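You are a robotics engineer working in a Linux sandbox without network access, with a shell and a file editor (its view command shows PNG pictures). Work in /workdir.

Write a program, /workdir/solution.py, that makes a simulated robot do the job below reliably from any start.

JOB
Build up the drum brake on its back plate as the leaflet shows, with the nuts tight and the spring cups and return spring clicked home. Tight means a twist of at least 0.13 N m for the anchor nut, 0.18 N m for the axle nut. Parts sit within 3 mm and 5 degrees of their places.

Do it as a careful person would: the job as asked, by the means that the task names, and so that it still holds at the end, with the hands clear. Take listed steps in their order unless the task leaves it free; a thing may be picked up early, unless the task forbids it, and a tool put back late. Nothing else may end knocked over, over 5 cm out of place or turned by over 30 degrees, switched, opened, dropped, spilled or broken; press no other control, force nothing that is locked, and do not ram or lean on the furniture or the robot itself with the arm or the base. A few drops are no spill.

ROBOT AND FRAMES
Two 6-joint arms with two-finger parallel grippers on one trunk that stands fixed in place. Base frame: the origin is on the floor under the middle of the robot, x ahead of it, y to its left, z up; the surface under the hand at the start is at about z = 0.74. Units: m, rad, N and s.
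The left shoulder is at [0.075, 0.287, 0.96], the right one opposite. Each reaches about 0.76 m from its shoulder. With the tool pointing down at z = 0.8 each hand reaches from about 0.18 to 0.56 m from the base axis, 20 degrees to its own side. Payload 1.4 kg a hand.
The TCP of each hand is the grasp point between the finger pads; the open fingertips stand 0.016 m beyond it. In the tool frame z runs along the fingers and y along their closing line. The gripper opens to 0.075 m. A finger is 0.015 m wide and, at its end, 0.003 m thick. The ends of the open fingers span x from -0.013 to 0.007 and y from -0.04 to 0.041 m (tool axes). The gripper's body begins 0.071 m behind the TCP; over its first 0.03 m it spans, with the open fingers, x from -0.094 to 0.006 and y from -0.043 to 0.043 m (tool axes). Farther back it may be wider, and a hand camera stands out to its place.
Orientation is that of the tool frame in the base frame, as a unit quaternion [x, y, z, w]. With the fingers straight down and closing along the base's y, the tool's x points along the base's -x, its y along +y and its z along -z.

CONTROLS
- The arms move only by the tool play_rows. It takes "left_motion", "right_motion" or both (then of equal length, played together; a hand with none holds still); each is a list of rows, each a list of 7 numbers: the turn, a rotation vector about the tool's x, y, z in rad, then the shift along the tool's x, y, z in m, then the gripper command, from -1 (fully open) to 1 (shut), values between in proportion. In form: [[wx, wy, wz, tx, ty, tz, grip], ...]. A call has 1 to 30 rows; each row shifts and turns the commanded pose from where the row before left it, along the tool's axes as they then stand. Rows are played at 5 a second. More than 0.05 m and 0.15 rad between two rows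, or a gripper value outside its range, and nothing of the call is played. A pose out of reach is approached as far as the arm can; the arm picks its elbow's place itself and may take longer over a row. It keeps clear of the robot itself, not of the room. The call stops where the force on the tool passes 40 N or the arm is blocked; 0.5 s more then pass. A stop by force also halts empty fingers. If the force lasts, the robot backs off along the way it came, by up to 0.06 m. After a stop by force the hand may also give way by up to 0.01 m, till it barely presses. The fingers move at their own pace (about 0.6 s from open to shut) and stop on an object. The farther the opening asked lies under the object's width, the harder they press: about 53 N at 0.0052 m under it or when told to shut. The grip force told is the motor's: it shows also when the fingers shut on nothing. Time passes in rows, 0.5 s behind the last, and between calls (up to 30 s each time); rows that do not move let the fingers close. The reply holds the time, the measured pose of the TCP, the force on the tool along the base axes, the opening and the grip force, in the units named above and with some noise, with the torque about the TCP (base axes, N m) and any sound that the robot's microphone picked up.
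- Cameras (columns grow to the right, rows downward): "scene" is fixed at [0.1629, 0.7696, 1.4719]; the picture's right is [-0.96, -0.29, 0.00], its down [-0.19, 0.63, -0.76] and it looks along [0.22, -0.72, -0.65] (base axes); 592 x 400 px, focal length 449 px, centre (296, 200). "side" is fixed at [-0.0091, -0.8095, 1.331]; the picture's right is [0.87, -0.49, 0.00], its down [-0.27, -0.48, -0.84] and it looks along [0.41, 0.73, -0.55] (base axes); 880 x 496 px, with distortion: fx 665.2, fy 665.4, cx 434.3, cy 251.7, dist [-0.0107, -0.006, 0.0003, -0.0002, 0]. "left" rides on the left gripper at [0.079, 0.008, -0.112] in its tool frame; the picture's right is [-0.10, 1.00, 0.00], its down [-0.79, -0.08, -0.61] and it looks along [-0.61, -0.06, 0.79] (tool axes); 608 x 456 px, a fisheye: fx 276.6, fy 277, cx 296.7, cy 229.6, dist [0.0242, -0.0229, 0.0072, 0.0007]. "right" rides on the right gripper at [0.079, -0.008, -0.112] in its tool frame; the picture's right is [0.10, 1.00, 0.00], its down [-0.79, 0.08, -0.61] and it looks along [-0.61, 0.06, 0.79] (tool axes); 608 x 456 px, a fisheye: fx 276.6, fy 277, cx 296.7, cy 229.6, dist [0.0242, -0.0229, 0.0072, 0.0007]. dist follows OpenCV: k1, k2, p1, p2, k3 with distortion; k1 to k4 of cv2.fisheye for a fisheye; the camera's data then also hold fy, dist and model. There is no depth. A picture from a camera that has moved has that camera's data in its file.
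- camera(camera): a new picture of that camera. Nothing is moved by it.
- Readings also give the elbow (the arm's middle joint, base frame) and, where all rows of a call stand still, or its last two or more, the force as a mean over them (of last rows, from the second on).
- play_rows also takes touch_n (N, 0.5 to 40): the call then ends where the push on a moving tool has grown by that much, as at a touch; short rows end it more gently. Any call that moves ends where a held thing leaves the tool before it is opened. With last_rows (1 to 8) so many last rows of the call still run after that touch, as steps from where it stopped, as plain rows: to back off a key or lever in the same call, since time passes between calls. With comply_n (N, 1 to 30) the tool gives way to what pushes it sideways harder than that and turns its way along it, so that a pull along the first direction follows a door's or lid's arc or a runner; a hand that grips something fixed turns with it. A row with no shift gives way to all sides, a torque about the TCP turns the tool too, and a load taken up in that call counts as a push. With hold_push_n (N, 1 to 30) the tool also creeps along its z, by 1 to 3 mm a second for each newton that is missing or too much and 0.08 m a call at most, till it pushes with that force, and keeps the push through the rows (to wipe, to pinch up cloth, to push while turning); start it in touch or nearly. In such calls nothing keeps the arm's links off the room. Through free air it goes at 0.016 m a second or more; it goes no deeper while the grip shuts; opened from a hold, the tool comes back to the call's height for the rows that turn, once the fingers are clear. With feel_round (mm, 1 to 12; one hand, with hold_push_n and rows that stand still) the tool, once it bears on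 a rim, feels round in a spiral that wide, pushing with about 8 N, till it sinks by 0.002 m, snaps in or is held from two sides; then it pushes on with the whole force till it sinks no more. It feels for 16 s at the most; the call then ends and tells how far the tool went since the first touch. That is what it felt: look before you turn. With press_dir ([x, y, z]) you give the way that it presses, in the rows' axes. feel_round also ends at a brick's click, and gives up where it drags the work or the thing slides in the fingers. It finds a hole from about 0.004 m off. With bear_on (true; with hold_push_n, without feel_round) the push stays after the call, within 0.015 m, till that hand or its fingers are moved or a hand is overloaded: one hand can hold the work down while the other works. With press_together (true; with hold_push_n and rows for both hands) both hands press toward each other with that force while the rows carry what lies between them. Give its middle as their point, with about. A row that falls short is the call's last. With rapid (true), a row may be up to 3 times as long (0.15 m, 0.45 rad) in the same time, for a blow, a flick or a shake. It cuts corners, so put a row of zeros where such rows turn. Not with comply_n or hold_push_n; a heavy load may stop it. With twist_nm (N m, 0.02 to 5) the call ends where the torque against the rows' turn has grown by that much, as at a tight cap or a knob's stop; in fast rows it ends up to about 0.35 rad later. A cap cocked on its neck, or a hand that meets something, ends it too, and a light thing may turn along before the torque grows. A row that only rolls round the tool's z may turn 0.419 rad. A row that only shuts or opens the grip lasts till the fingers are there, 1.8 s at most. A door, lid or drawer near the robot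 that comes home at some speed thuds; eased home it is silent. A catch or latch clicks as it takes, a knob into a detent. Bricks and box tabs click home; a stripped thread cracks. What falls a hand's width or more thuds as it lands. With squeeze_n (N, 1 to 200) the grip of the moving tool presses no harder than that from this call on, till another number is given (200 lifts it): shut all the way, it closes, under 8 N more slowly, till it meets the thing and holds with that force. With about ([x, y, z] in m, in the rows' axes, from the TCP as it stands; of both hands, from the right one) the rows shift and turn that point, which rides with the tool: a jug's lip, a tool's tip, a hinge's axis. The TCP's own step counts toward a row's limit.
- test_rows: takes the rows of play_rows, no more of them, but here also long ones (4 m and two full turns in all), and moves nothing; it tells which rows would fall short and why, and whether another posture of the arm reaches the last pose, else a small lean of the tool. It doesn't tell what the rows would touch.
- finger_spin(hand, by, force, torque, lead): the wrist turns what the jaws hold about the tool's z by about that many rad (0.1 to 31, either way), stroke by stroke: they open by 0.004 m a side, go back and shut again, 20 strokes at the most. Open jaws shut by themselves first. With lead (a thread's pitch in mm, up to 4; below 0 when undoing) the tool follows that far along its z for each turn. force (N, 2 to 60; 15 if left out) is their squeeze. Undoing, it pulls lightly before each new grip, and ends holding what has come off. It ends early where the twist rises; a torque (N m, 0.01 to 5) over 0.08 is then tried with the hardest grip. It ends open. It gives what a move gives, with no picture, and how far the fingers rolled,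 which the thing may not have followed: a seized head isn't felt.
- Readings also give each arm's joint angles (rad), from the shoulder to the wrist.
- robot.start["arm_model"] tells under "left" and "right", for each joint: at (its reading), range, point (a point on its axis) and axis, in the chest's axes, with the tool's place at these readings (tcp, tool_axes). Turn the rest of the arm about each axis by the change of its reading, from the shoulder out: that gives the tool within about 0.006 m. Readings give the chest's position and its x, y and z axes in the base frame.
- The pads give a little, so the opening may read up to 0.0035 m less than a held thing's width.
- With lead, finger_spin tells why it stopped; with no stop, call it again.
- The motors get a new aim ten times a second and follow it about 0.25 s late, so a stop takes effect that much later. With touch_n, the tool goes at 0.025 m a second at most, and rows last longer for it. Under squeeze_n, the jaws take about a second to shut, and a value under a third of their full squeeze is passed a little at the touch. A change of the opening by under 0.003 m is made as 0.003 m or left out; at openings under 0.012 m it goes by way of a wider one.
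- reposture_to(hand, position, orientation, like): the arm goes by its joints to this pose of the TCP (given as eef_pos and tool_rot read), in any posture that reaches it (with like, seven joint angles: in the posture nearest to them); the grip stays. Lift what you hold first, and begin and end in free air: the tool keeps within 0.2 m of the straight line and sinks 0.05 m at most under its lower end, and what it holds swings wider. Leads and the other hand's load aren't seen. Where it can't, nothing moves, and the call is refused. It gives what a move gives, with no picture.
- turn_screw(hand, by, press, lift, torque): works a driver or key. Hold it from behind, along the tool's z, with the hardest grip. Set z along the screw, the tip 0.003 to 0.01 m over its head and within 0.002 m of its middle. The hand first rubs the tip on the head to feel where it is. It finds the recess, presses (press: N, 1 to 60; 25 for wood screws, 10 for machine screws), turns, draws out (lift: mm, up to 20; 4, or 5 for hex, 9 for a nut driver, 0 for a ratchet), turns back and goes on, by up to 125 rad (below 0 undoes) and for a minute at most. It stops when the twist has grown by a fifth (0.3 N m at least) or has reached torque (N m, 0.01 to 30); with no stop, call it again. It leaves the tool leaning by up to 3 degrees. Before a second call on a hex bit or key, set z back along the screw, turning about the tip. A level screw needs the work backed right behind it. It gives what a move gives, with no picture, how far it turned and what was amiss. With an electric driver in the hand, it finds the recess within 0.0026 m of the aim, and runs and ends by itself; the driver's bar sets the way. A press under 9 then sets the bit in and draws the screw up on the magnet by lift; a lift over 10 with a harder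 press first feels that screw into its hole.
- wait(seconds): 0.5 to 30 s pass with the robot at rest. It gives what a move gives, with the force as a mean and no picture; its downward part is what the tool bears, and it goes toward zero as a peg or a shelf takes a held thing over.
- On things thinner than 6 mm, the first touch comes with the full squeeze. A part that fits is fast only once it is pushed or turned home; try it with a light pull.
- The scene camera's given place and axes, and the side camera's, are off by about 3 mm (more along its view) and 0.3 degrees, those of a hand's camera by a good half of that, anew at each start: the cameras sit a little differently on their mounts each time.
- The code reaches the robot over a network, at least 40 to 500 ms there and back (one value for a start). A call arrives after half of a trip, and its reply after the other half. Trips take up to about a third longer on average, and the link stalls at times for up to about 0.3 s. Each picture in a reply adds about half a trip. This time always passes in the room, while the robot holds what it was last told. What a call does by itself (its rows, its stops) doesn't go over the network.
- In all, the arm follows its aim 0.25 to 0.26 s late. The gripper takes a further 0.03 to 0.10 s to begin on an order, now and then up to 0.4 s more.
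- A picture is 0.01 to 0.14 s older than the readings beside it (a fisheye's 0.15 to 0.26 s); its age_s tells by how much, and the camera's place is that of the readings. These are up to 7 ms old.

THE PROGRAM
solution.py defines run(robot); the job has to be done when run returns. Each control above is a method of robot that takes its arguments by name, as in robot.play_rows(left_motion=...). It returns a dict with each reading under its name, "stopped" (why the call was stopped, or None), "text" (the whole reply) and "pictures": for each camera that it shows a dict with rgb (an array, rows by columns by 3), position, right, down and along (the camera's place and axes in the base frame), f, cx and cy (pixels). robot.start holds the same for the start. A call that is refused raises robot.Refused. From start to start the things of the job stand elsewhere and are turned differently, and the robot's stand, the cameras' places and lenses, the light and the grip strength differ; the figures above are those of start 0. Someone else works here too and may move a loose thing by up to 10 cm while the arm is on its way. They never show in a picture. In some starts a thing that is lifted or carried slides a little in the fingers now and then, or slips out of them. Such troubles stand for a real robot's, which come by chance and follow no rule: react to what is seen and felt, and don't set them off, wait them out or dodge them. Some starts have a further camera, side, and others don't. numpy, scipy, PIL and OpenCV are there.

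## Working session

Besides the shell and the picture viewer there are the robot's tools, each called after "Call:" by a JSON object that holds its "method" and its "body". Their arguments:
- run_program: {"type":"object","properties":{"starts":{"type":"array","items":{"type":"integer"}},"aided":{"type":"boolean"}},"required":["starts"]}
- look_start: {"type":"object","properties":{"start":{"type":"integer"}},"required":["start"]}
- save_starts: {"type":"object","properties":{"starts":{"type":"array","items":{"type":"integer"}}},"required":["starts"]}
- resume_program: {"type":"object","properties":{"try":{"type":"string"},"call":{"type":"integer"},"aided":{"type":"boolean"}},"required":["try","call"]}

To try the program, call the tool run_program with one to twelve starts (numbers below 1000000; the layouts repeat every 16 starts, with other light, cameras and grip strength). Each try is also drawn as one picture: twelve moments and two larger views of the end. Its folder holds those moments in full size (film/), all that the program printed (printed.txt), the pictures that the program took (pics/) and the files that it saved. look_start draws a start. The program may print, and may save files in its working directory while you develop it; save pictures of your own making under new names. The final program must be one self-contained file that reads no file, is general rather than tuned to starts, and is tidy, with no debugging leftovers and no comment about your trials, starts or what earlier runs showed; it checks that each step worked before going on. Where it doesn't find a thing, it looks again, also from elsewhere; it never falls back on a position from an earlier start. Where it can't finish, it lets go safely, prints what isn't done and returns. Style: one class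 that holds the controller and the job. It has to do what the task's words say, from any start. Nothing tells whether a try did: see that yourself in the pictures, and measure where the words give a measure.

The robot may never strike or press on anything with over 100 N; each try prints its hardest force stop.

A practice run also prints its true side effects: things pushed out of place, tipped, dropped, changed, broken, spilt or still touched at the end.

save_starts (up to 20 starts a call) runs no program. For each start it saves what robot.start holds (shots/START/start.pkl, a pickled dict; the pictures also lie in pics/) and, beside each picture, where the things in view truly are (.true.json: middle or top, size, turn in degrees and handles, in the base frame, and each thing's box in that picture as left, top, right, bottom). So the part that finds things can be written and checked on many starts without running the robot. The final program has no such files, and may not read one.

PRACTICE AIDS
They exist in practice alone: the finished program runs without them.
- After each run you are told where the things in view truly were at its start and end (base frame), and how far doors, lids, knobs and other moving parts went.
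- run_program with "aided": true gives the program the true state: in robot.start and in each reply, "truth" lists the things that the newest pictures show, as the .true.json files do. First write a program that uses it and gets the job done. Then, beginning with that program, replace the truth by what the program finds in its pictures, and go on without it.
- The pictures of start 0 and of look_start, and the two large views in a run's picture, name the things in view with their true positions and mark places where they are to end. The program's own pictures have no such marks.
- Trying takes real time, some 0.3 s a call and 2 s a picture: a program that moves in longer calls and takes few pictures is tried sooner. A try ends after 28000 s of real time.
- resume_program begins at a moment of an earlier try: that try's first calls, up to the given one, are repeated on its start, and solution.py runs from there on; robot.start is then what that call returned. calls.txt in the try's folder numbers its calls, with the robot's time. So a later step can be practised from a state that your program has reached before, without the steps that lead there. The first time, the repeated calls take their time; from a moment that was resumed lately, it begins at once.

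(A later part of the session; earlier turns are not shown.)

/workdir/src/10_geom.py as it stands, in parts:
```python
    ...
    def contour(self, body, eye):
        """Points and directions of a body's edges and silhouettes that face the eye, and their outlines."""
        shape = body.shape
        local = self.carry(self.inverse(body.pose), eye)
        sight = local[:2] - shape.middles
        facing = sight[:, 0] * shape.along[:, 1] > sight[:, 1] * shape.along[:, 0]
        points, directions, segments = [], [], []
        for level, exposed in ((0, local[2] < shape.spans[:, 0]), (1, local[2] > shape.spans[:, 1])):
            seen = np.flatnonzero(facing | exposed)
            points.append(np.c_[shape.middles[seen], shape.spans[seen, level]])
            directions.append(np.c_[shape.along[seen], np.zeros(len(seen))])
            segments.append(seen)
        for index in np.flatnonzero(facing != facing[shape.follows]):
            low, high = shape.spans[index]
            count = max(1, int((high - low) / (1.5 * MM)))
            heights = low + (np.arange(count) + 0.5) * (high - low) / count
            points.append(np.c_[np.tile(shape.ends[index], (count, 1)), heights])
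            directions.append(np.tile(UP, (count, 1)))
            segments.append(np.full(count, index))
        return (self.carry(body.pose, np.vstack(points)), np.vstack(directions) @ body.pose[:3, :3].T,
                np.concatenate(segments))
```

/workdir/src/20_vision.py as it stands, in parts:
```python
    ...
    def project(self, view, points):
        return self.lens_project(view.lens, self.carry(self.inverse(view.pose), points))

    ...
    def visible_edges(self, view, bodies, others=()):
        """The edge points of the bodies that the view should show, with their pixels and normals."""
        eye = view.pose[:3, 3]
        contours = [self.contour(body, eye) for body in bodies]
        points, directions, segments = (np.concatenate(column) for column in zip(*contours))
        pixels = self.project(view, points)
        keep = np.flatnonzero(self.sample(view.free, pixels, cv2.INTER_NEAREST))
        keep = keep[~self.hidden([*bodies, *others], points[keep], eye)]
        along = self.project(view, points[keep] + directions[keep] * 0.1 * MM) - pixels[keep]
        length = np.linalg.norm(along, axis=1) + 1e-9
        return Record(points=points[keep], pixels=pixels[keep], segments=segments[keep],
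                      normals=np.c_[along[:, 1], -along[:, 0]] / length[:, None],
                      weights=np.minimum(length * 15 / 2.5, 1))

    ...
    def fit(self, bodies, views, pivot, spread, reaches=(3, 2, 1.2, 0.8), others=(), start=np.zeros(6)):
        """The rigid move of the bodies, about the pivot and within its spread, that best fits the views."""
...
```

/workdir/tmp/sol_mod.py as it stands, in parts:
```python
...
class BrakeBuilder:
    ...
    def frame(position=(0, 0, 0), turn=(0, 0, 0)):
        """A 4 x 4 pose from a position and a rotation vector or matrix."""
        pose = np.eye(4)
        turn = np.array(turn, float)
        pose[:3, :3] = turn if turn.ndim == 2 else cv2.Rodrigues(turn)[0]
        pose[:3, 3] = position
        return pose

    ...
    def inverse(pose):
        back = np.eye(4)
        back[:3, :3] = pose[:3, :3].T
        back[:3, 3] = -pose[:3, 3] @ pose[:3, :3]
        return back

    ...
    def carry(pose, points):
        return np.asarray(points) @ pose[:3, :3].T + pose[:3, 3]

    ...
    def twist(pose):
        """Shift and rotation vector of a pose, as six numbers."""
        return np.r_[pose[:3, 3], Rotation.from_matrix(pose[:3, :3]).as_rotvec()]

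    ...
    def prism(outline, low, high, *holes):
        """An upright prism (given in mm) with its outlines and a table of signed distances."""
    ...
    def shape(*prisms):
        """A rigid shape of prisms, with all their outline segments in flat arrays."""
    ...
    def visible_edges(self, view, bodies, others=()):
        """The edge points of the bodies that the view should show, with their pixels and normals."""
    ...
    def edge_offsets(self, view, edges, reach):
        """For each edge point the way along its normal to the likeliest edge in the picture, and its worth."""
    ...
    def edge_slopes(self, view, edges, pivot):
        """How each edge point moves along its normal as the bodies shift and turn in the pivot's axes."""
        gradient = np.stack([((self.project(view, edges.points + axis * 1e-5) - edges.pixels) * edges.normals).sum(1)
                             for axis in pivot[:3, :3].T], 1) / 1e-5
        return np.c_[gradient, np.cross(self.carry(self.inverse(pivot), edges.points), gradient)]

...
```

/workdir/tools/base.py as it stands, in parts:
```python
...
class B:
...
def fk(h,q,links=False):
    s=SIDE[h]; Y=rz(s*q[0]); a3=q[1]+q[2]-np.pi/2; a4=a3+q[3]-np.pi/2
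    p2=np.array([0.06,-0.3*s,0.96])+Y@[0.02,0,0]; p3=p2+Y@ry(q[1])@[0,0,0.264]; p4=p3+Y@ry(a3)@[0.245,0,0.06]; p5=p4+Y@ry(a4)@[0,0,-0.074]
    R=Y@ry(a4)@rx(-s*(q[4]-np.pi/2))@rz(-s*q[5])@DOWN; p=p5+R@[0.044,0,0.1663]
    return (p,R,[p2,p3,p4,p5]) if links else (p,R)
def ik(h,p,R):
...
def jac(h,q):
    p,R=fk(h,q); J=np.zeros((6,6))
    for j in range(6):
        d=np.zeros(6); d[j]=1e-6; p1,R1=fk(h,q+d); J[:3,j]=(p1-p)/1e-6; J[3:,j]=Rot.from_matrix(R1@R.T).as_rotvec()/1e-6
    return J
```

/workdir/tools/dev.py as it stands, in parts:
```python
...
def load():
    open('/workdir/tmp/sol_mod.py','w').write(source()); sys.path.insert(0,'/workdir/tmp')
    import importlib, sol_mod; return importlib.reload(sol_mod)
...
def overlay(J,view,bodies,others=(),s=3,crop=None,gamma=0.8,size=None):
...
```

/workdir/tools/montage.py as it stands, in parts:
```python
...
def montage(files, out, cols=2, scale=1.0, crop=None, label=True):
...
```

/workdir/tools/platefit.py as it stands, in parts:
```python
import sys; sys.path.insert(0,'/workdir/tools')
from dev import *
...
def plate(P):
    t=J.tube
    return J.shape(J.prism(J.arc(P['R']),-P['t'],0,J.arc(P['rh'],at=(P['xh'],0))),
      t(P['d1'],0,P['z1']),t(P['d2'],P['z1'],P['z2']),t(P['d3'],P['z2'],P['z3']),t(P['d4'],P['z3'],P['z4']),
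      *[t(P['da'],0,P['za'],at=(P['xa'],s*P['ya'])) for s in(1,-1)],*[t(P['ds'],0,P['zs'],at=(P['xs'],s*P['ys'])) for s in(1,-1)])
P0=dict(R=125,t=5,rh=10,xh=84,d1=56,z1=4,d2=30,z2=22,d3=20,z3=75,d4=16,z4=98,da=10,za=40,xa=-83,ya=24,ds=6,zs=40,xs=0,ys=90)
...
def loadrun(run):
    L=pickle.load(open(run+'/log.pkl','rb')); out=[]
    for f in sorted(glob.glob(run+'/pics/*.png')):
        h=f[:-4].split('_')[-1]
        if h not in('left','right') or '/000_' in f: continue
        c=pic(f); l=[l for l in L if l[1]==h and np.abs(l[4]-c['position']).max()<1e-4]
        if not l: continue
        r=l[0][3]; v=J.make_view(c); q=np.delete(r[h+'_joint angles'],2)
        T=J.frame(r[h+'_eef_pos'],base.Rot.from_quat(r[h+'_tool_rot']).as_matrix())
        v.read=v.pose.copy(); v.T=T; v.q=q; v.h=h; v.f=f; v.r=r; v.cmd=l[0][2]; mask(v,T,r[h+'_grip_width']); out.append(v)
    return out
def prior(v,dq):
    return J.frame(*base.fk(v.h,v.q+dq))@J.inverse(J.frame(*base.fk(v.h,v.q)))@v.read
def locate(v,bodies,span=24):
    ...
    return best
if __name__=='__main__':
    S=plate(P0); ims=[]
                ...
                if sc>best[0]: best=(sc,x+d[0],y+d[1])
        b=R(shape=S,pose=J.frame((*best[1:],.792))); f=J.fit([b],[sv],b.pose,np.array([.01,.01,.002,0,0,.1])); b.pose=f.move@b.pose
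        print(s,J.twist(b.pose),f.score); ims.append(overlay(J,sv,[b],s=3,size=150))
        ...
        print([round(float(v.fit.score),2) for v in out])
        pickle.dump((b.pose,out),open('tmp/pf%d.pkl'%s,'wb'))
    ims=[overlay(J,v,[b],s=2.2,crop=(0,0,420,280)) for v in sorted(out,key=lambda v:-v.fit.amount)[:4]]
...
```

View /workdir/tmp/m.png

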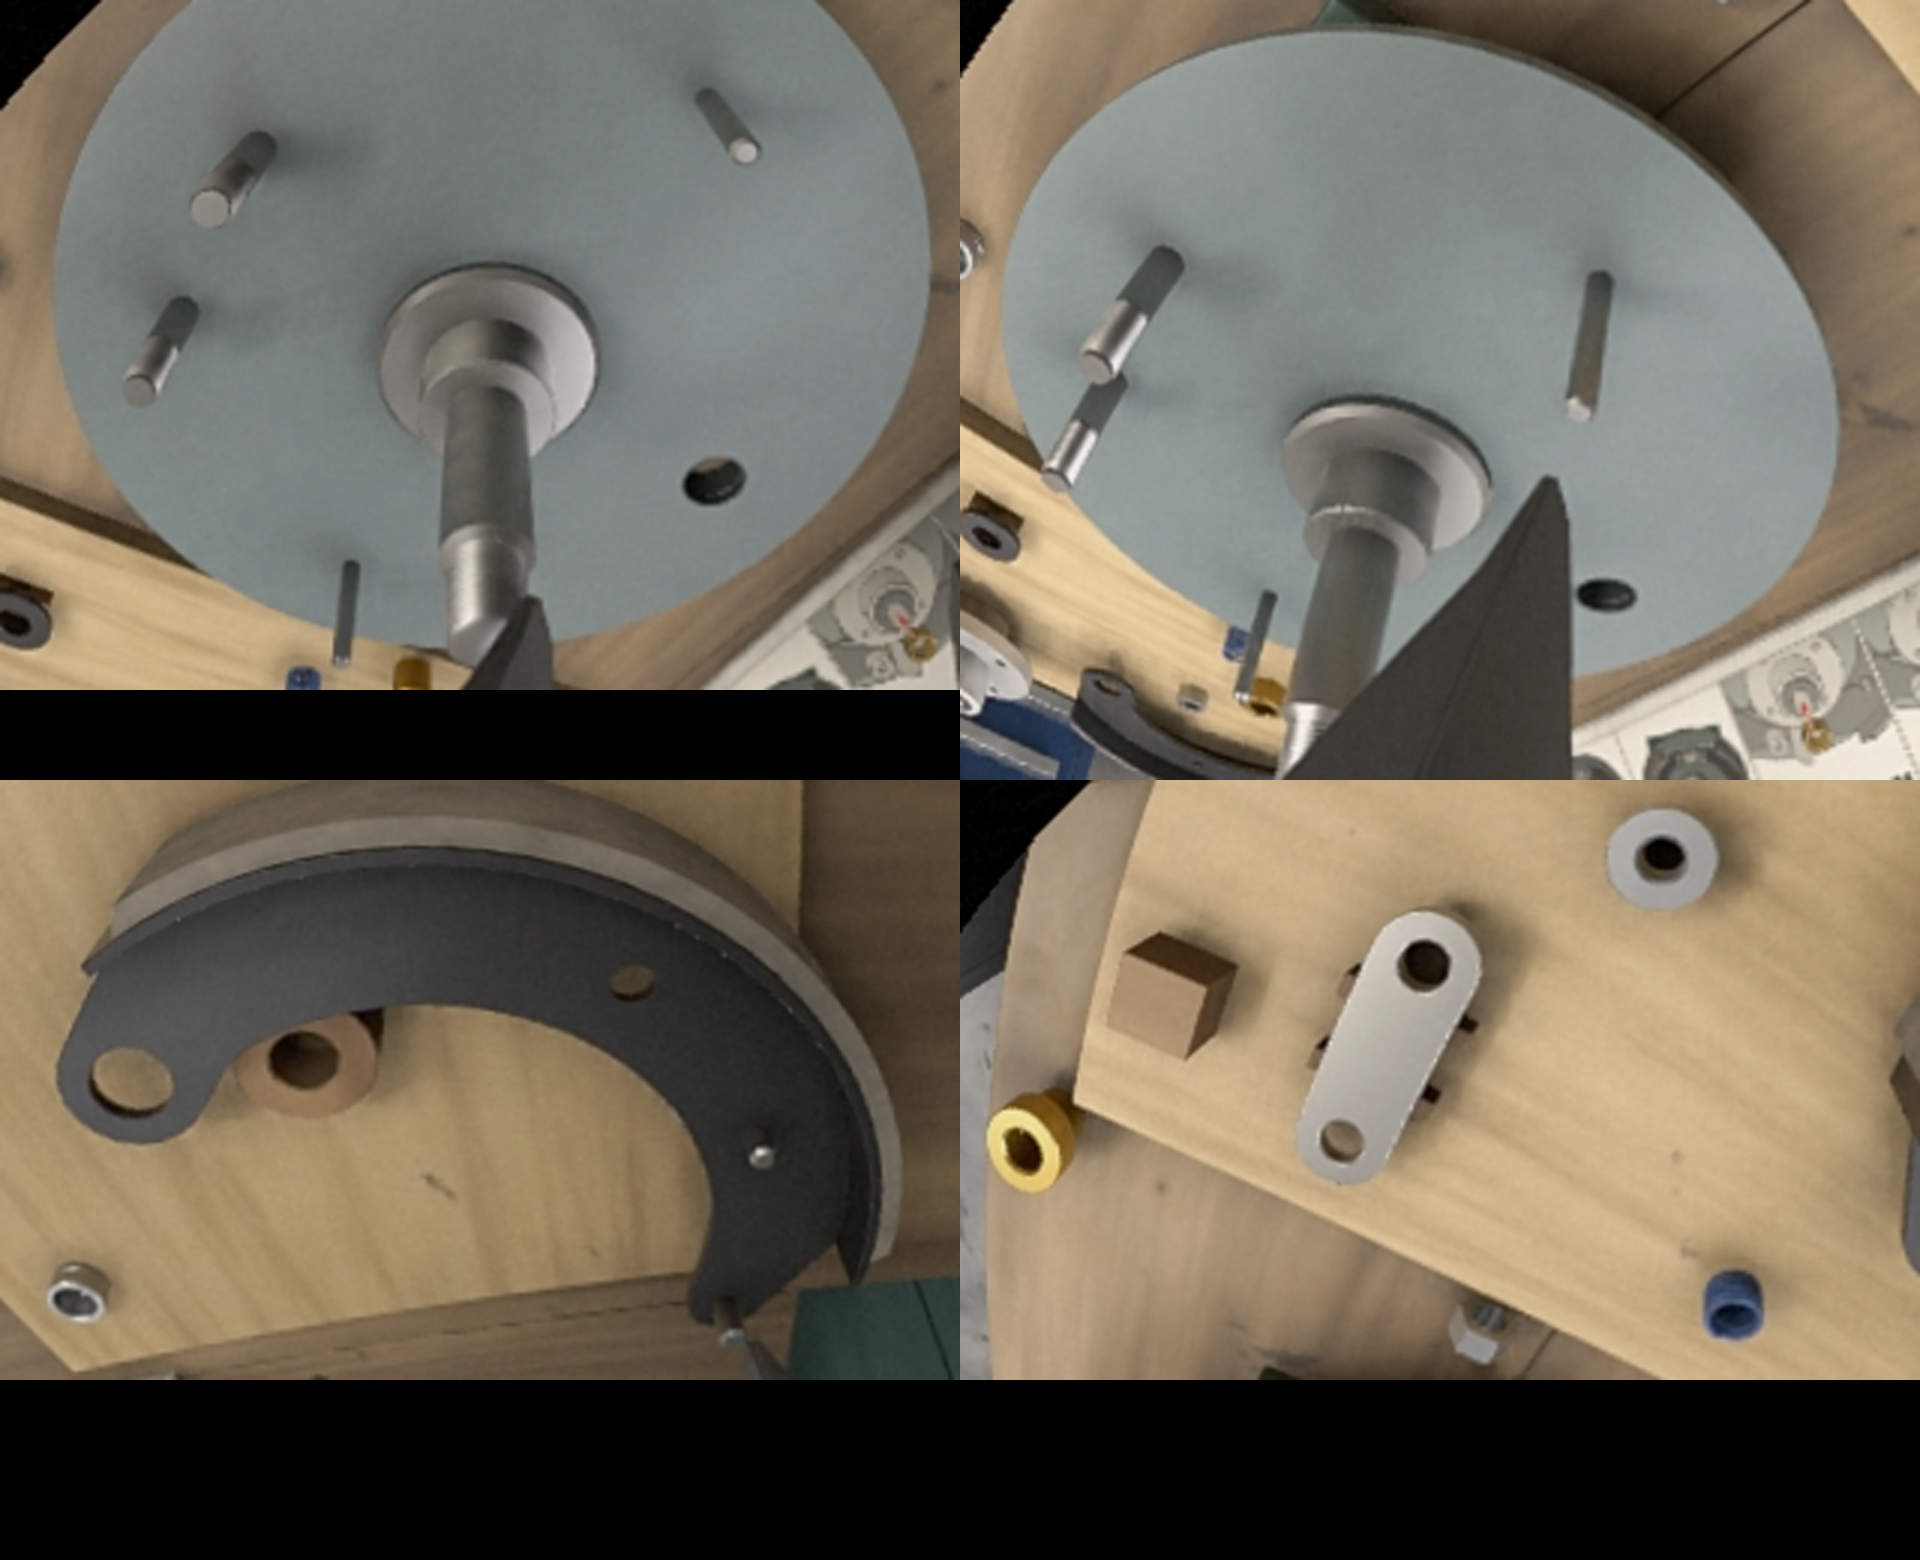

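```bash
cd /workdir; sed -i 's/if l\[1\]==h and np.abs/if l[1]==h and len(l)>4 and np.abs/; s/np.array(\[.01,.01,.002,0,0,.1\])/np.array([.01,.01,.002,0,0,0])/' tools/platefit.py; export OMP_NUM_THREADS=1 OPENBLAS_NUM_THREADS=1; time python tools/platefit.py 2>&1 | grep -v '^\[' | tail -40 | cut -c1-90
```

```text
0 [ 0.4085 -0.0303  0.7908  0.      0.      0.    ] 0.29535425585270114
16 [ 0.4043 -0.0242  0.792   0.      0.      0.    ] 0.187560112863592
1 [ 0.452  -0.0265  0.7914  0.      0.     -0.    ] 0.22921097296631246
3 [ 0.4593 -0.0783  0.7903  0.      0.     -0.    ] 0.2987686947879092
/004_left.png 0.08  241 [ 1.7223 -9.0351 -1.4883] [ 5.5356  0.0417 -2.2182]
/007_left.png 0.21   96 [-3.3864  2.8059  2.5159] [-0.0834  3.3514 -2.7868]
/012_left.png 0.21   81 [-1.7395 -0.9281  8.306 ] [1.0921 1.3335 0.6483]
/014_left.png 0.16  162 [-1.3855 -2.9945 18.5896] [ 2.8125  0.2458 -3.4576]
/021_left.png 0.12  175 [ 5.7936 10.5794  8.8116] [ 1.9724 -1.6997  3.5145]
/023_left.png 0.08  438 [  3.8711 -21.6508   0.9439] [-8.0244  0.652  -3.5893]
/026_left.png 0.31  561 [-4.9345  4.3463  9.3008] [-2.593  -0.4938 -3.1603]
/028_left.png 0.28  627 [ 0.325  -1.6591  8.4396] [-4.7738 -2.2492 -3.0076]
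/030_left.png 0.04  365 [  6.6078   6.6813 -12.4025] [-3.9009  1.7307 -2.0813]
/032_left.png 0.09  734 [-4.716  -8.9749 -9.2433] [-4.6265 -2.3647 -2.9398]
/035_left.png 0.38  629 [-18.5369   1.2273  12.3979] [-5.4647  5.1016 -3.6243]
/037_left.png 0.37  326 [5.4823 2.7489 0.741 ] [-1.4498 -3.1503 -2.5296]
/040_left.png 0.25  331 [ 6.5285 -1.7889  9.8918] [-5.4754 -2.256  -1.5468]
/042_left.png 0.18  652 [-8.6463  2.0175 -6.9111] [-3.9436  1.3269 -3.1783]
/044_left.png 0.12  544 [-5.4683 -6.0146  1.4848] [-6.7506 -0.5047 -1.5591]
048_right.png 0.38  395 [-8.512  -3.6305 12.9512] [ 0.425   4.0664 -1.6332]
055_right.png 0.37  425 [-5.3656  0.6466 10.0822] [ 0.1426  4.0589 -2.4625]
057_right.png 0.42  165 [ 4.068  -4.4635  3.6966] [ 1.828   1.05   -2.6955]
060_right.png 0.31  288 [-2.8435  5.984   1.1056] [ 1.8901  3.2864 -3.0302]
065_right.png 0.29   89 [-4.0849 -4.5721 -2.3951] [ 1.1266  1.4291 -1.7726]
067_right.png 0.56  131 [-4.9061 -3.5501  2.1102] [ 2.2933  2.2855 -2.5511]
069_right.png 0.37  602 [-4.0525 -2.1309  6.3595] [ 1.9683  2.5944 -2.4429]
071_right.png 0.36  593 [-5.7156 -3.6977 10.7169] [ 1.2894  2.4437 -2.3565]
074_right.png 0.41  613 [-8.1754  1.3692 11.8395] [ 0.793   3.7627 -2.4512]
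076_right.png 0.45  590 [-1.8185  1.0145  8.7644] [ 1.6322  1.7242 -2.2318]
078_right.png 0.39  340 [-5.8148 -5.0288  7.3828] [ 0.8623  2.914  -2.754 ]
081_right.png 0.43  583 [-5.3793  0.1278  9.2863] [ 1.4727  3.138  -2.3251]
083_right.png 0.43  575 [-6.0411  3.7515 11.8844] [ 0.6603  3.0595 -2.1952]
085_right.png 0.22  420 [1.4915 3.2337 4.1635] [-2.572   0.1177 -1.9906]
088_right.png 0.49  381 [-0.2107 -0.6523  5.8508] [ 0.8382  2.1076 -1.9922]
090_right.png 0.44  405 [-6.9415  5.0215 10.1539] [ 1.1077  3.5636 -2.8768]
092_right.png 0.36  707 [-4.8395 -1.6946  8.338 ] [ 0.9707  2.8916 -2.3652]
095_right.png 0.40  514 [-3.392   0.5466  4.5841] [ 1.8842  2.7171 -2.5016]
real	0m19.910s
user	0m19.922s
sys	0m0.593s
```

```bash
cd /workdir; cat > tools/shapeba.py <<'E'
import sys; sys.path.insert(0,'/workdir/tools')
from platefit import *
def desc(S):
    return [[(l.mean(0),np.linalg.norm(l-l.mean(0),axis=1).mean(),p.low,p.high) for l in p.loops] for p in S.prisms]
def shape_slopes(make,P,keys):
    d0=desc(make(P)); out=[]
    for k in keys:
        d1=desc(make({**P,k:P[k]+0.5})); out.append([[np.r_[a[0]-b[0],a[1]-b[1],a[2]-b[2],a[3]-b[3]]*2 for a,b in zip(x,y)] for x,y in zip(d1,d0)])
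    return d0,out
def shape_jac(v,e,b,d0,D):
    S=b.shape; g=J.edge_slopes(v,e,b.pose)[:,:3]; loc=J.carry(J.inverse(b.pose),e.points); own=S.owners[e.segments]; A=np.zeros((len(g),len(D)))
    for i,j in set(map(tuple,own)):
        m=(own[:,0]==i)&(own[:,1]==j); c,r,lo,hi=d0[i][j]; n=(loc[m,:2]-c)/r; fr=(loc[m,2]-lo)/(hi-lo)
        for k,d in enumerate(D):
            d=d[i][j]; A[m,k]=(g[m,:2]*(d[:2]+n*d[2])).sum(1)+g[m,2]*(d[3]*(1-fr)+d[4]*fr)
    return A
def ba(make,P,keys,pairs,reaches,spread):
    for reach in reaches:
        S=make(P); d0,D=shape_slopes(make,P,keys); H=np.eye(len(keys))/3**2; g=np.zeros(len(keys)); tot=[]
        for v,pose in pairs:
            b=R(shape=S,pose=pose); f=J.fit([b],[v],v.pose,spread,reaches=(reach,)); v.pose=J.inverse(f.move)@v.pose; v.fit=f; tot.append(f.score)
            e=J.visible_edges(v,[b]); o,w=J.edge_offsets(v,e,reach); w=w/(1+(o/reach)**2)**2
            A=shape_jac(v,e,b,d0,D); B=J.edge_slopes(v,e,v.pose); I=np.linalg.inv(B.T@(B*w[:,None])+np.diag(1/spread**2)); AB=A.T@(B*w[:,None])
            H+=A.T@(A*w[:,None])-AB@I@AB.T; g+=A.T@(w*o)-AB@I@(B.T@(w*o))
        st=np.linalg.solve(H,g)
        for k,s in zip(keys,st): P[k]=round(float(P[k]+s*1.3),2)
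        print(reach,'%.3f'%np.mean(tot),P)
    return P
if __name__=='__main__':
    pairs=[]
    for s in(0,1,3):
        pose,V=pickle.load(open('tmp/pf%d.pkl'%s,'rb')); pairs+=[(v,pose) for v in V if v.fit.score>0.33 and v.fit.amount>450]
    print(len(pairs)); P=dict(P0); keys=[k for k in P if k!='R']
    P=ba(plate,P,keys,pairs,(5,4,4,3,3,2,2,1.5,1.2,1,1,.8,.8),np.array([.008]*3+[.05]*3)); S=plate(P)
    pairs.sort(key=lambda p:-p[0].fit.amount)
    montage([overlay(J,v,[R(shape=S,pose=p)],s=2.8,crop=(130,0,470,210)) for v,p in pairs[:8:2]],'tmp/m.png',2)
E
export OMP_NUM_THREADS=1 OPENBLAS_NUM_THREADS=1; time python tools/shapeba.py | sed -n '1p;2p;6p;10p;13,14p'
```

```text
51
5 0.411 {'R': 125, 't': 0.37, 'rh': 8.93, 'xh': 83.95, 'd1': 58.47, 'z1': 3.77, 'd2': 32.64, 'z2': 24.11, 'd3': 19.59, 'z3': 75.02, 'd4': 16.14, 'z4': 98.0, 'da': 8.62, 'za': 36.02, 'xa': -81.97, 'ya': 24.74, 'ds': 4.81, 'zs': 39.21, 'xs': 0.29, 'ys': 90.23}
3 0.500 {'R': 125, 't': 0.09, 'rh': 9.52, 'xh': 84.25, 'd1': 59.56, 'z1': 4.62, 'd2': 33.64, 'z2': 26.53, 'd3': 19.59, 'z3': 75.48, 'd4': 16.25, 'z4': 98.81, 'da': 9.04, 'za': 37.18, 'xa': -81.96, 'ya': 24.59, 'ds': 5.43, 'zs': 41.07, 'xs': 0.11, 'ys': 90.27}
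1.2 0.502 {'R': 125, 't': 0.05, 'rh': 9.6, 'xh': 84.19, 'd1': 60.03, 'z1': 4.42, 'd2': 33.7, 'z2': 26.7, 'd3': 19.67, 'z3': 75.43, 'd4': 16.3, 'z4': 98.64, 'da': 9.36, 'za': 36.98, 'xa': -82.09, 'ya': 24.6, 'ds': 5.52, 'zs': 41.62, 'xs': 0.03, 'ys': 90.32}
0.8 0.502 {'R': 125, 't': 0.05, 'rh': 9.62, 'xh': 84.14, 'd1': 60.68, 'z1': 4.34, 'd2': 33.81, 'z2': 26.82, 'd3': 19.74, 'z3': 75.61, 'd4': 16.21, 'z4': 98.59, 'da': 9.54, 'za': 36.79, 'xa': -82.16, 'ya': 24.59, 'ds': 5.54, 'zs': 41.72, 'xs': -0.03, 'ys': 90.31}
0.8 0.501 {'R': 125, 't': 0.05, 'rh': 9.62, 'xh': 84.13, 'd1': 60.85, 'z1': 4.38, 'd2': 33.83, 'z2': 26.85, 'd3': 19.76, 'z3': 75.69, 'd4': 16.19, 'z4': 98.61, 'da': 9.56, 'za': 36.77, 'xa': -82.17, 'ya': 24.58, 'ds': 5.54, 'zs': 41.74, 'xs': -0.04, 'ys': 90.31}
real	0m14.168s
user	0m13.844s
sys	0m0.316s
```

View /workdir/tmp/m.png

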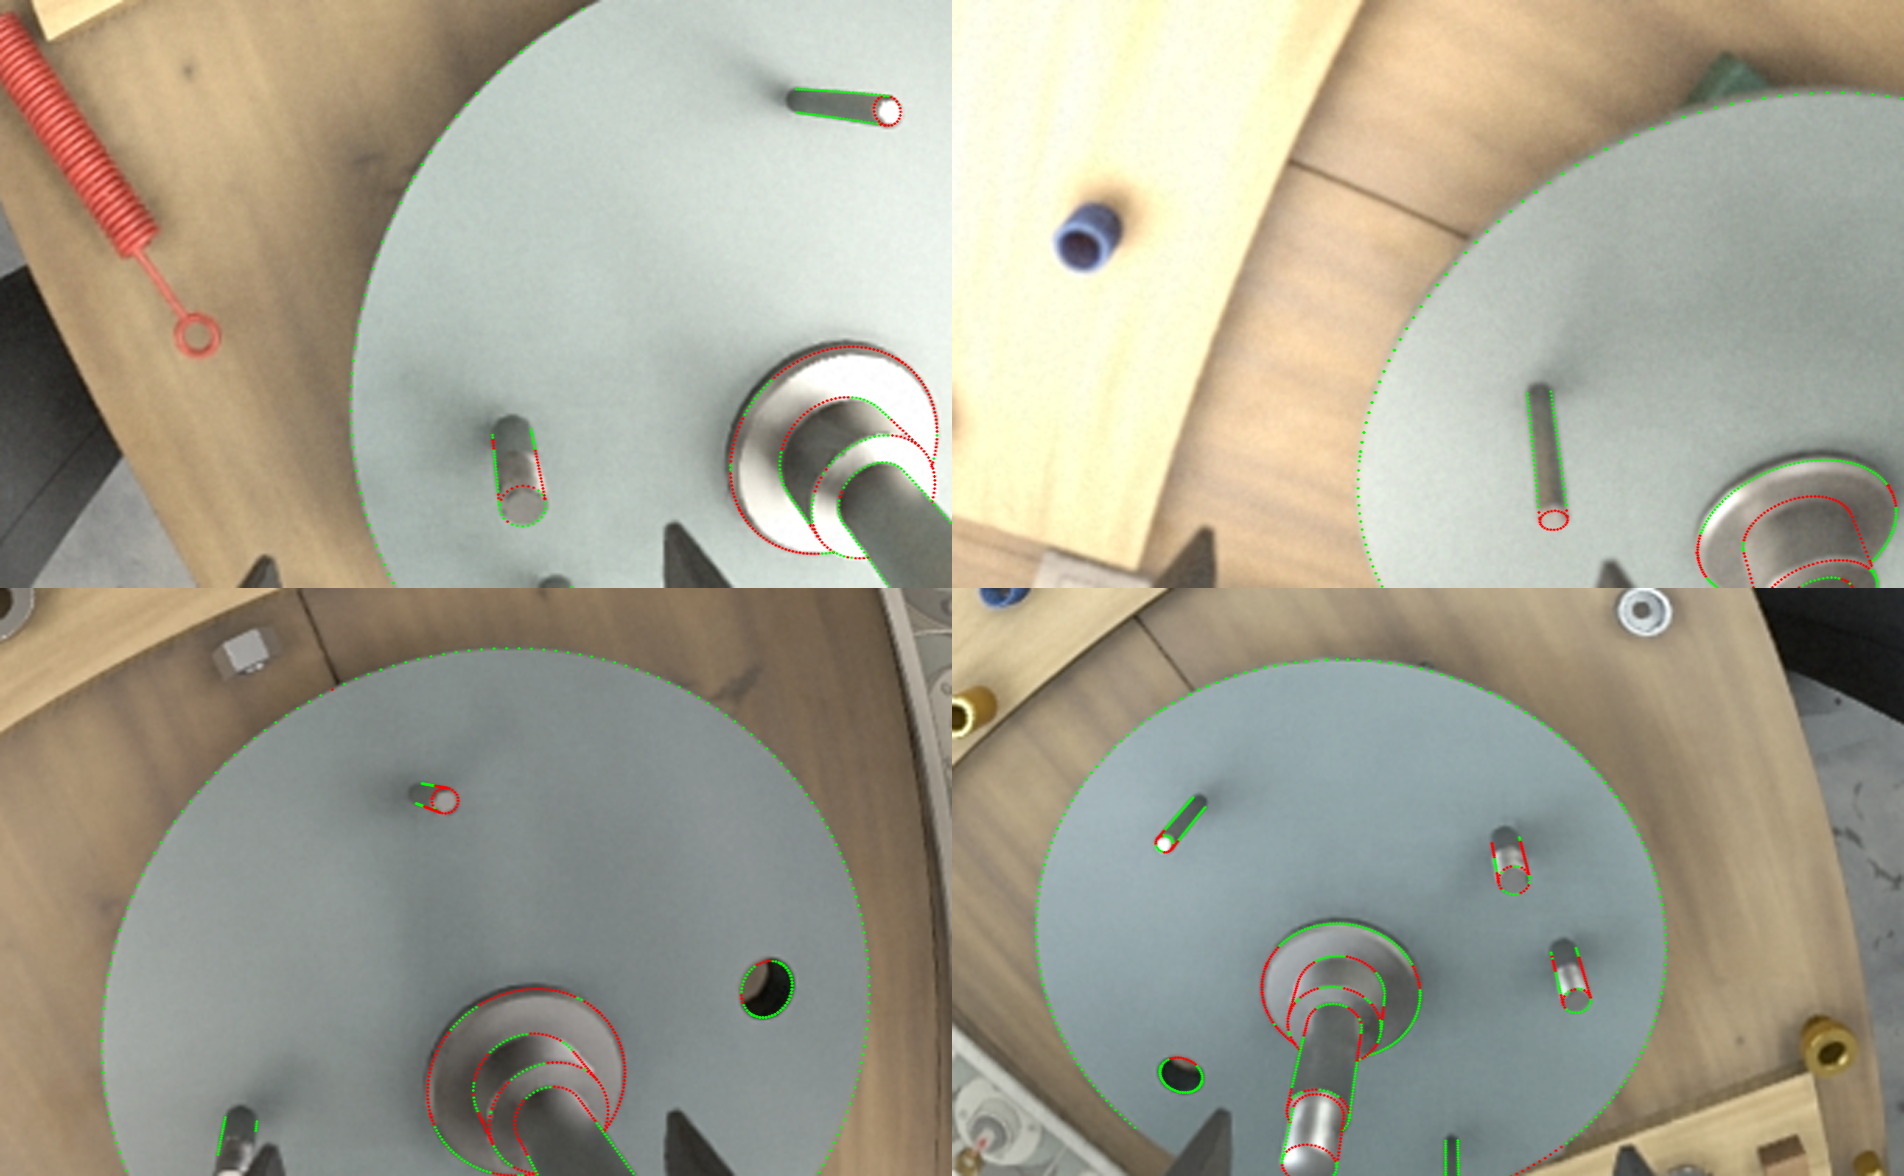

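```bash
cd /workdir; cat > tools/kinfit.py <<'E'
import sys; sys.path.insert(0,'/workdir/tools')
from shapeba import *
from scipy.optimize import least_squares
def plate2(P):
    t=J.tube
    return J.shape(J.prism(J.arc(P['R']),-P['t'],0,J.arc(P['rh'],at=(P['xh'],0))),
      t(P['d1'],0,P['z1']),t(P['d2'],P['z1'],P['z2']),t(P['d3'],P['z2'],P['z3']),t(P['d4'],P['z3'],P['z4']),
      *[t(P['da'],0,P['zb'],at=(P['xa'],s*P['ya'])) for s in(1,-1)],*[t(P['db'],P['zb'],P['za'],at=(P['xa'],s*P['ya'])) for s in(1,-1)],*[t(P['ds'],0,P['zs'],at=(P['xs'],s*P['ys'])) for s in(1,-1)])
P1={'R': 125, 't': 4, 'rh': 9.62, 'xh': 84.13, 'd1': 62, 'z1': 4.38, 'd2': 33.83, 'z2': 26.85, 'd3': 19.76, 'z3': 75.69, 'd4': 16.19, 'z4': 98.61, 'da': 9.8,'db':9.5,'zb':20, 'za': 36.77, 'xa': -82.17, 'ya': 24.58, 'ds': 5.7, 'zs': 41.74, 'xs': 0, 'ys': 90.31}
def resid(v,pred,plate_pose):
    # v.rel: camera pose in the plate frame; whitened twist in camera axes
    d=J.twist(J.inverse(plate_pose@v.rel)@pred); return v.W@d
def setrel(v,pose,f,floor=(3e-4,1e-3)):
    v.rel=J.inverse(pose)@v.pose; C=np.linalg.inv(f.information+np.eye(6)*1)+np.diag([floor[0]**2]*3+[floor[1]**2]*3); v.W=np.linalg.cholesky(np.linalg.inv(C)).T
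def simple(V,pose):
    def F(x):
        pp=J.frame(x[12:15],(0,0,x[15])); return np.concatenate([resid(v,prior(v,x[:6] if v.h=='left' else x[6:12]),pp) for v in V]+[x[:12]/.05,(x[12:15]-pose[:3,3])/.01])
    return least_squares(F,np.r_[np.zeros(12),pose[:3,3],0],loss='soft_l1',f_scale=2).x
if __name__=='__main__':
    S=plate2(P1); allv={}
    for s in(0,16,1,3):
        pose,V=pickle.load(open('tmp/pf%d.pkl'%s,'rb')); b=R(shape=S,pose=pose)
        for it in range(3):
            for v in V:
                if it: v.pose=prior(v,x[:6] if v.h=='left' else x[6:12]); b.pose=J.frame(x[12:15],(0,0,x[15])); f=locate(v,[b],14)
                else: f=J.fit([b],[v],v.pose,np.array([.008]*3+[.05]*3))
                if f is None: v.fit.score=0; continue
                v.pose=J.inverse(f.move)@v.pose; f=J.fit([b],[v],v.pose,np.array([.02]*3+[.1]*3),reaches=(1,.8)); v.pose=J.inverse(f.move)@v.pose; v.fit=f; setrel(v,b.pose,f)
            G=[v for v in V if v.fit.score>0.3 and v.fit.amount>200]; x=simple(G,pose)
        print(s,len(G),len(V),np.degrees(x[:12]).round(1),x[12:],np.median([v.fit.score for v in V]).round(2))
        allv[s]=(b.pose,G)
    P=dict(P1); pairs=[(v,p) for p,G in allv.values() for v in G if v.fit.amount>450]
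    P=ba(plate2,P,[k for k in P if k not in('R',)],pairs,(1.2,1,.8,.8,.8,.8),np.array([.008]*3+[.05]*3)); S=plate2(P)
    for p,G in allv.values():
        for v in G:
            f=J.fit([R(shape=S,pose=p)],[v],v.pose,np.array([.02]*3+[.1]*3),reaches=(1,.8,.8)); v.pose=J.inverse(f.move)@v.pose; v.fit=f; setrel(v,p,f); v.fields=None; v.rgb=None; v.free=None
    pickle.dump(allv,open('tmp/kin.pkl','wb'))
E
export OMP_NUM_THREADS=1 OPENBLAS_NUM_THREADS=1; time python tools/kinfit.py | sed -n '1,5p;10p'
```

```text
0 47 51 [ 0.  -0.1 -0.6 -1.2 -1.3  3.7 -1.7  0.2 -0.9  1.9  0.7 -1.6] [ 0.4123 -0.0336  0.7865 -0.0243] 0.48
16 47 51 [ 0.1  0.  -0.5 -1.2 -1.3  3.4 -1.8 -0.4  0.6  1.1  0.6 -1.5] [ 0.4112 -0.0329  0.7852 -0.0225] 0.43
1 32 35 [-2.   0.8 -1.1  2.6 -2.8 -0.2 -0.9  0.5 -0.2  1.7 -0.2 -0.3] [ 0.4565 -0.0286  0.7835 -0.0085] 0.47
3 25 33 [-2.1  0.8 -0.4  3.5 -0.2 -2.2  0.7  1.1 -1.2  1.5  0.5  2.4] [ 0.4531 -0.0655  0.7841  0.0118] 0.45
1.2 0.460 {'R': 125, 't': 3.3, 'rh': 9.64, 'xh': 84.18, 'd1': 61.82, 'z1': 4.51, 'd2': 33.71, 'z2': 26.67, 'd3': 19.75, 'z3': 75.48, 'd4': 16.21, 'z4': 98.54, 'da': 9.57, 'db': 9.4, 'zb': 20.03, 'za': 36.62, 'xa': -82.08, 'ya': 24.63, 'ds': 5.5, 'zs': 41.46, 'xs': 0.04, 'ys': 90.35}
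0.8 0.485 {'R': 125, 't': 0.16, 'rh': 9.67, 'xh': 84.16, 'd1': 61.79, 'z1': 4.6, 'd2': 33.71, 'z2': 26.69, 'd3': 19.78, 'z3': 75.59, 'd4': 16.22, 'z4': 98.48, 'da': 9.55, 'db': 9.44, 'zb': 20.02, 'za': 36.48, 'xa': -82.04, 'ya': 24.62, 'ds': 5.57, 'zs': 41.08, 'xs': 0.06, 'ys': 90.31}
real	0m58.980s
user	0m58.487s
sys	0m1.106s
```

```bash
cd /workdir; python - <<'E'
import re
s=open('src/10_geom.py').read()
s=s.replace('''        """Points and directions of a body's edges and silhouettes that face the eye, and their outlines."""''','''        """A body's edges and silhouettes that face the eye: points, directions, ways to the nearer twin edge, segments."""''')
s=s.replace('''        points, directions, segments = [], [], []
        for level, exposed in ((0, local[2] < shape.spans[:, 0]), (1, local[2] > shape.spans[:, 1])):
            seen = np.flatnonzero(facing | exposed)
''','''        points, directions, twins, segments = [], [], [], []
        for level, exposed in ((0, local[2] < shape.spans[:, 0]), (1, local[2] > shape.spans[:, 1])):
            seen = np.flatnonzero(facing | exposed)
            twins.append(np.outer((shape.spans[seen, 1 - level] - shape.spans[seen, level]) * ~exposed[seen], UP))
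''')
s=s.replace('''            segments.append(np.full(count, index))
        return (self.carry(body.pose, np.vstack(points)), np.vstack(directions) @ body.pose[:3, :3].T,
                np.concatenate(segments))''','''            twins.append(np.zeros((count, 3)))
            segments.append(np.full(count, index))
        turn = body.pose[:3, :3].T
        return (self.carry(body.pose, np.vstack(points)), np.vstack(directions) @ turn, np.vstack(twins) @ turn,
                np.concatenate(segments))''')
open('src/10_geom.py','w').write(s)
s=open('src/20_vision.py').read()
s=s.replace("points, directions, segments = (","points, directions, twins, segments = (")
s=s.replace('''        return Record(points=points[keep], pixels=pixels[keep], segments=segments[keep],
                      normals=np.c_[along[:, 1], -along[:, 0]] / length[:, None],
                      weights=np.minimum(length * 15 / 2.5, 1))''','''        normals = np.c_[along[:, 1], -along[:, 0]] / length[:, None]
        apart = np.abs(((self.project(view, points[keep] + twins[keep]) - pixels[keep]) * normals).sum(1))
        distinct = np.where(twins[keep].any(1), np.clip((apart - 2) / 4, 0, 0.7), 1)
        return Record(points=points[keep], pixels=pixels[keep], segments=segments[keep], normals=normals,
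                      weights=np.minimum(length * 6, 1) * distinct)''')
open('src/20_vision.py','w').write(s)
s=open('tools/kinfit.py').read()
s=s.replace("if k not in('R',)","if k not in('R','t')")
s=s.replace("'d1': 62, 'z1': 4.38","'d1': 61.8, 'z1': 4.6").replace("'da': 9.8","'da': 9.55").replace("'ds': 5.7","'ds': 5.55")
open('tools/kinfit.py','w').write(s)
E
export OMP_NUM_THREADS=1 OPENBLAS_NUM_THREADS=1; python tools/kinfit.py | sed -n '1,4p;10p'
cat > tools/kin2.py <<'E'
import sys; sys.path.insert(0,'/workdir/tools')
from kinfit import *
A=pickle.load(open('tmp/kin.pkl','rb'))
def feats(v):
    p,Rm,(p2,p3,p4,p5)=base.fk(v.h,v.q,True); Jm=base.jac(v.h,v.q); ax=Jm[3:].T; com=p5+Rm@[0,0,0.06]
    pts=[p2,p2,p3,p4,p5,p5]; tq=lambda j,m: np.cross(m-pts[j],[0,0,-1])@ax[j]
    v.tau=np.array([0,tq(1,p3)*1.7+tq(1,p4)*0.9+tq(1,com)*1.1,tq(2,p4)*0.9+tq(2,com)*1.1,tq(3,com)*1.1,tq(4,com)*.8,0])*9.81
    qc=base.ik(v.h,*v.cmd); v.lag=np.clip((qc-v.q)/np.radians([.4,1.6,1.2,.9,.85,.8]),-1,1) if qc is not None else np.zeros(6)
    v.mount=J.inverse(J.frame(p,Rm))@v.read
for s,(p,G) in A.items():
    for v in G: feats(v)
def run(terms,starts=(0,16,1,3),show=True):
    res=[]
    for s in starts:
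        pose,G=A[s]; idx={}; n=0
        for h in('left','right'):
            for t,k in (('o',6),('sag',6),('lag',6),('gain',6),('cam',6),('sgn',6)):
                idx[h,t]=slice(n,n+k); n+=k
        sig=np.concatenate([np.r_[[.05]*6,[.003,.003,.004,.02,.02,.02],[.005]*6,[.02]*6,[.0017]*3,[.003]*3,[.005]*6]*np.repeat([t in terms for t in('o','sag','lag','gain','cam','sgn')],6)]*2+[[.01]*3,[.05],[.01*('scale' in terms)]])
        act=np.flatnonzero(sig>0)
        def full(y): x=np.zeros(len(sig)); x[act]=y*sig[act]; return x
        def pred(v,x):
            g=lambda t:x[idx[v.h,t]]; dq=g('o')+g('sag')*v.tau+g('lag')*v.lag+g('gain')*(v.q-[.3,.7,1.5,1,1.57,0])+g('sgn')*np.tanh(v.tau/0.1)
            return J.frame(*base.fk(v.h,v.q+dq))@v.mount@J.frame(g('cam')[:3],g('cam')[3:])
        def tru(v,x):
            rel=v.rel.copy(); rel[:3,3]*=1+x[-1]; return J.frame(pose[:3,3]+x[-5:-2],(0,0,x[-2]))@rel
        def F(y):
            x=full(y); return np.concatenate([v.W@J.twist(J.inverse(tru(v,x))@pred(v,x)) for v in G]+[y])
        o=least_squares(F,np.zeros(len(act)),loss='soft_l1',f_scale=2,max_nfev=8); x=full(o.x)
        e=np.array([(pred(v,x)@J.inverse(v.mount)-tru(v,x)@J.inverse(v.mount))[:3,3] for v in G if v.fit.amount>350])*1e3
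        print(s,terms,'cost/n %.2f'%(o.cost/len(G)),'tcp rms',np.sqrt((e**2).mean(0)).round(2),'plate',(pose[:3,3]+x[-5:-2]).round(4),'yaw %.2f scale %.4f'%(np.degrees(x[-2]),x[-1]))
        if show:
            for h in('left','right'): print('   ',h,*[t+str((x[idx[h,t]]*(180/np.pi if t!='cam' else np.r_[[1e3]*3,[57.3]*3])).round(2)) for t in terms if t!='scale'])
if __name__=='__main__':
    run(('o','cam','scale'),(0,1),False); run(('o','cam','scale','sag'),(0,1),False); run(('o','cam','scale','sag','lag'),(0,1),False); run(('o','cam','scale','sag','lag','gain'),(0,16,1,3))
E
time python tools/kin2.py
```

```text
0 46 51 [ 0.1 -0.1 -0.5 -1.3 -1.3  3.7 -1.7  0.2 -0.7  1.8  0.7 -1.6] [ 0.412  -0.0337  0.7859 -0.024 ] 0.49
16 46 51 [ 0.1  0.  -0.4 -1.4 -1.3  3.5 -1.8 -0.4  0.7  1.   0.6 -1.6] [ 0.4112 -0.0331  0.7848 -0.0212] 0.45
1 31 35 [-2.   0.9 -1.2  2.7 -2.7 -0.1 -0.9  0.5 -0.1  1.5 -0.2 -0.3] [ 0.4566 -0.0284  0.7829 -0.0083] 0.48
3 25 33 [-2.1  0.7 -0.2  3.4 -0.2 -2.2  0.7  1.1 -1.1  1.4  0.4  2.4] [ 0.453  -0.0653  0.7839  0.0121] 0.46
0.8 0.466 {'R': 125, 't': 4, 'rh': 9.7, 'xh': 84.15, 'd1': 61.25, 'z1': 4.15, 'd2': 34.12, 'z2': 26.57, 'd3': 19.84, 'z3': 75.67, 'd4': 16.18, 'z4': 98.38, 'da': 9.63, 'db': 9.41, 'zb': 20.03, 'za': 36.48, 'xa': -82.08, 'ya': 24.6, 'ds': 5.61, 'zs': 40.98, 'xs': 0.05, 'ys': 90.31}
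0 ('o', 'cam', 'scale') cost/n 9.96 tcp rms [0.9  0.67 0.87] plate [ 0.406  -0.0352  0.7892] yaw -1.18 scale -0.0262
1 ('o', 'cam', 'scale') cost/n 24.53 tcp rms [1.89 1.66 1.01] plate [ 0.4539 -0.0279  0.7818] yaw -0.24 scale -0.0055
0 ('o', 'cam', 'scale', 'sag') cost/n 10.83 tcp rms [0.9  0.72 0.83] plate [ 0.4087 -0.0339  0.7872] yaw -1.34 scale -0.0132
1 ('o', 'cam', 'scale', 'sag') cost/n 23.40 tcp rms [2.26 1.76 1.2 ] plate [ 0.4549 -0.0287  0.7811] yaw -0.35 scale -0.0025
0 ('o', 'cam', 'scale', 'sag', 'lag') cost/n 8.39 tcp rms [0.81 0.73 0.71] plate [ 0.4101 -0.0341  0.7868] yaw -1.31 scale -0.0111
1 ('o', 'cam', 'scale', 'sag', 'lag') cost/n 23.30 tcp rms [2.27 1.67 1.3 ] plate [ 0.4551 -0.0287  0.7811] yaw -0.36 scale -0.0023
0 ('o', 'cam', 'scale', 'sag', 'lag', 'gain') cost/n 7.62 tcp rms [0.73 0.67 0.65] plate [ 0.4097 -0.0336  0.7867] yaw -1.25 scale -0.0101
    left o[ 0.12 -0.48  0.1  -1.56 -1.3   3.95] cam[-0.25 -0.16  0.04  0.   -0.01 -0.02] sag[ 0.    0.05 -0.03 -0.31  0.01  0.  ] lag[-0.15 -0.04  0.01 -0.06 -0.04 -0.02] gain[ 0.37  0.45  0.03  0.04 -0.01 -0.14]
    right o[-1.44  0.09 -0.35  1.34  0.53 -1.63] cam[-0.04  0.08 -0.11  0.01  0.03  0.01] sag[-0.    0.03 -0.01  0.13  0.13 -0.  ] lag[-0.06 -0.04  0.06 -0.12 -0.09 -0.03] gain[ 0.03  0.19  0.08  0.25 -0.29 -0.15]
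16 ('o', 'cam', 'scale', 'sag', 'lag', 'gain') cost/n 17.49 tcp rms [1.2  1.26 0.79] plate [ 0.4099 -0.0315  0.7866] yaw -1.03 scale -0.0090
    left o[ 0.18 -0.52  0.13 -1.5  -0.75  3.32] cam[-0.58  0.01  0.15 -0.01 -0.03 -0.02] sag[ 0.    0.05 -0.03 -0.29 -0.   -0.  ] lag[-0.06 -0.04  0.04 -0.1  -0.03 -0.04] gain[ 0.35  0.45 -0.09  0.    0.01 -0.13]
    right o[-1.38 -0.31  0.23  1.06  0.52 -1.5 ] cam[ 0.04 -0.26 -0.5   0.01  0.02  0.01] sag[-0.    0.04  0.01  0.12  0.19  0.  ] lag[-0.1  -0.04  0.03 -0.14 -0.12 -0.03] gain[ 0.02  0.28 -0.02  0.15 -0.43 -0.2 ]
1 ('o', 'cam', 'scale', 'sag', 'lag', 'gain') cost/n 19.77 tcp rms [1.82 1.57 1.06] plate [ 0.4544 -0.0281  0.7812] yaw -0.22 scale -0.0042
    left o[-1.66  0.18  0.24  1.52 -2.45  0.04] cam[ 0.15 -0.04 -0.11  0.01 -0.   -0.01] sag[0.   0.02 0.   0.03 0.01 0.  ] lag[-0.06 -0.02 -0.02 -0.04 -0.04 -0.02] gain[ 0.08  0.11 -0.15  0.09 -0.02 -0.23]
    right o[-0.69  0.29  0.51  0.9  -0.16 -0.29] cam[-0.03 -0.14 -0.1   0.01  0.    0.  ] sag[-0.    0.02  0.02  0.03  0.01 -0.  ] lag[-0.07 -0.02  0.   -0.03 -0.02 -0.02] gain[ 0.07  0.06 -0.15  0.14 -0.02 -0.26]
3 ('o', 'cam', 'scale', 'sag', 'lag', 'gain') cost/n 18.01 tcp rms [2.11 1.24 2.93] plate [ 0.4484 -0.0677  0.7875] yaw 0.76 scale -0.0143
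    left o[-1.21 -0.16  0.66  3.52  0.04 -1.46] cam[-0.21 -0.26 -0.12  0.05 -0.02 -0.01] sag[ 0.    0.04 -0.06 -0.24 -0.25  0.  ] lag[-0.28 -0.29 -0.   -0.41 -0.24 -0.04] gain[-0.52  0.48 -0.33 -0.06  0.56 -0.61]
    right o[ 0.56  0.37 -0.52  1.37  0.3   2.27] cam[-0.08 -0.67 -0.29 -0.    0.    0.01] sag[ 0.    0.04 -0.03  0.28  0.02  0.  ] lag[-0.22 -0.1   0.01 -0.3  -0.17 -0.16] gain[ 0.31  0.33  0.15  0.37 -0.05 -0.67]
real	0m16.508s
user	0m16.465s
sys	0m0.036s
```

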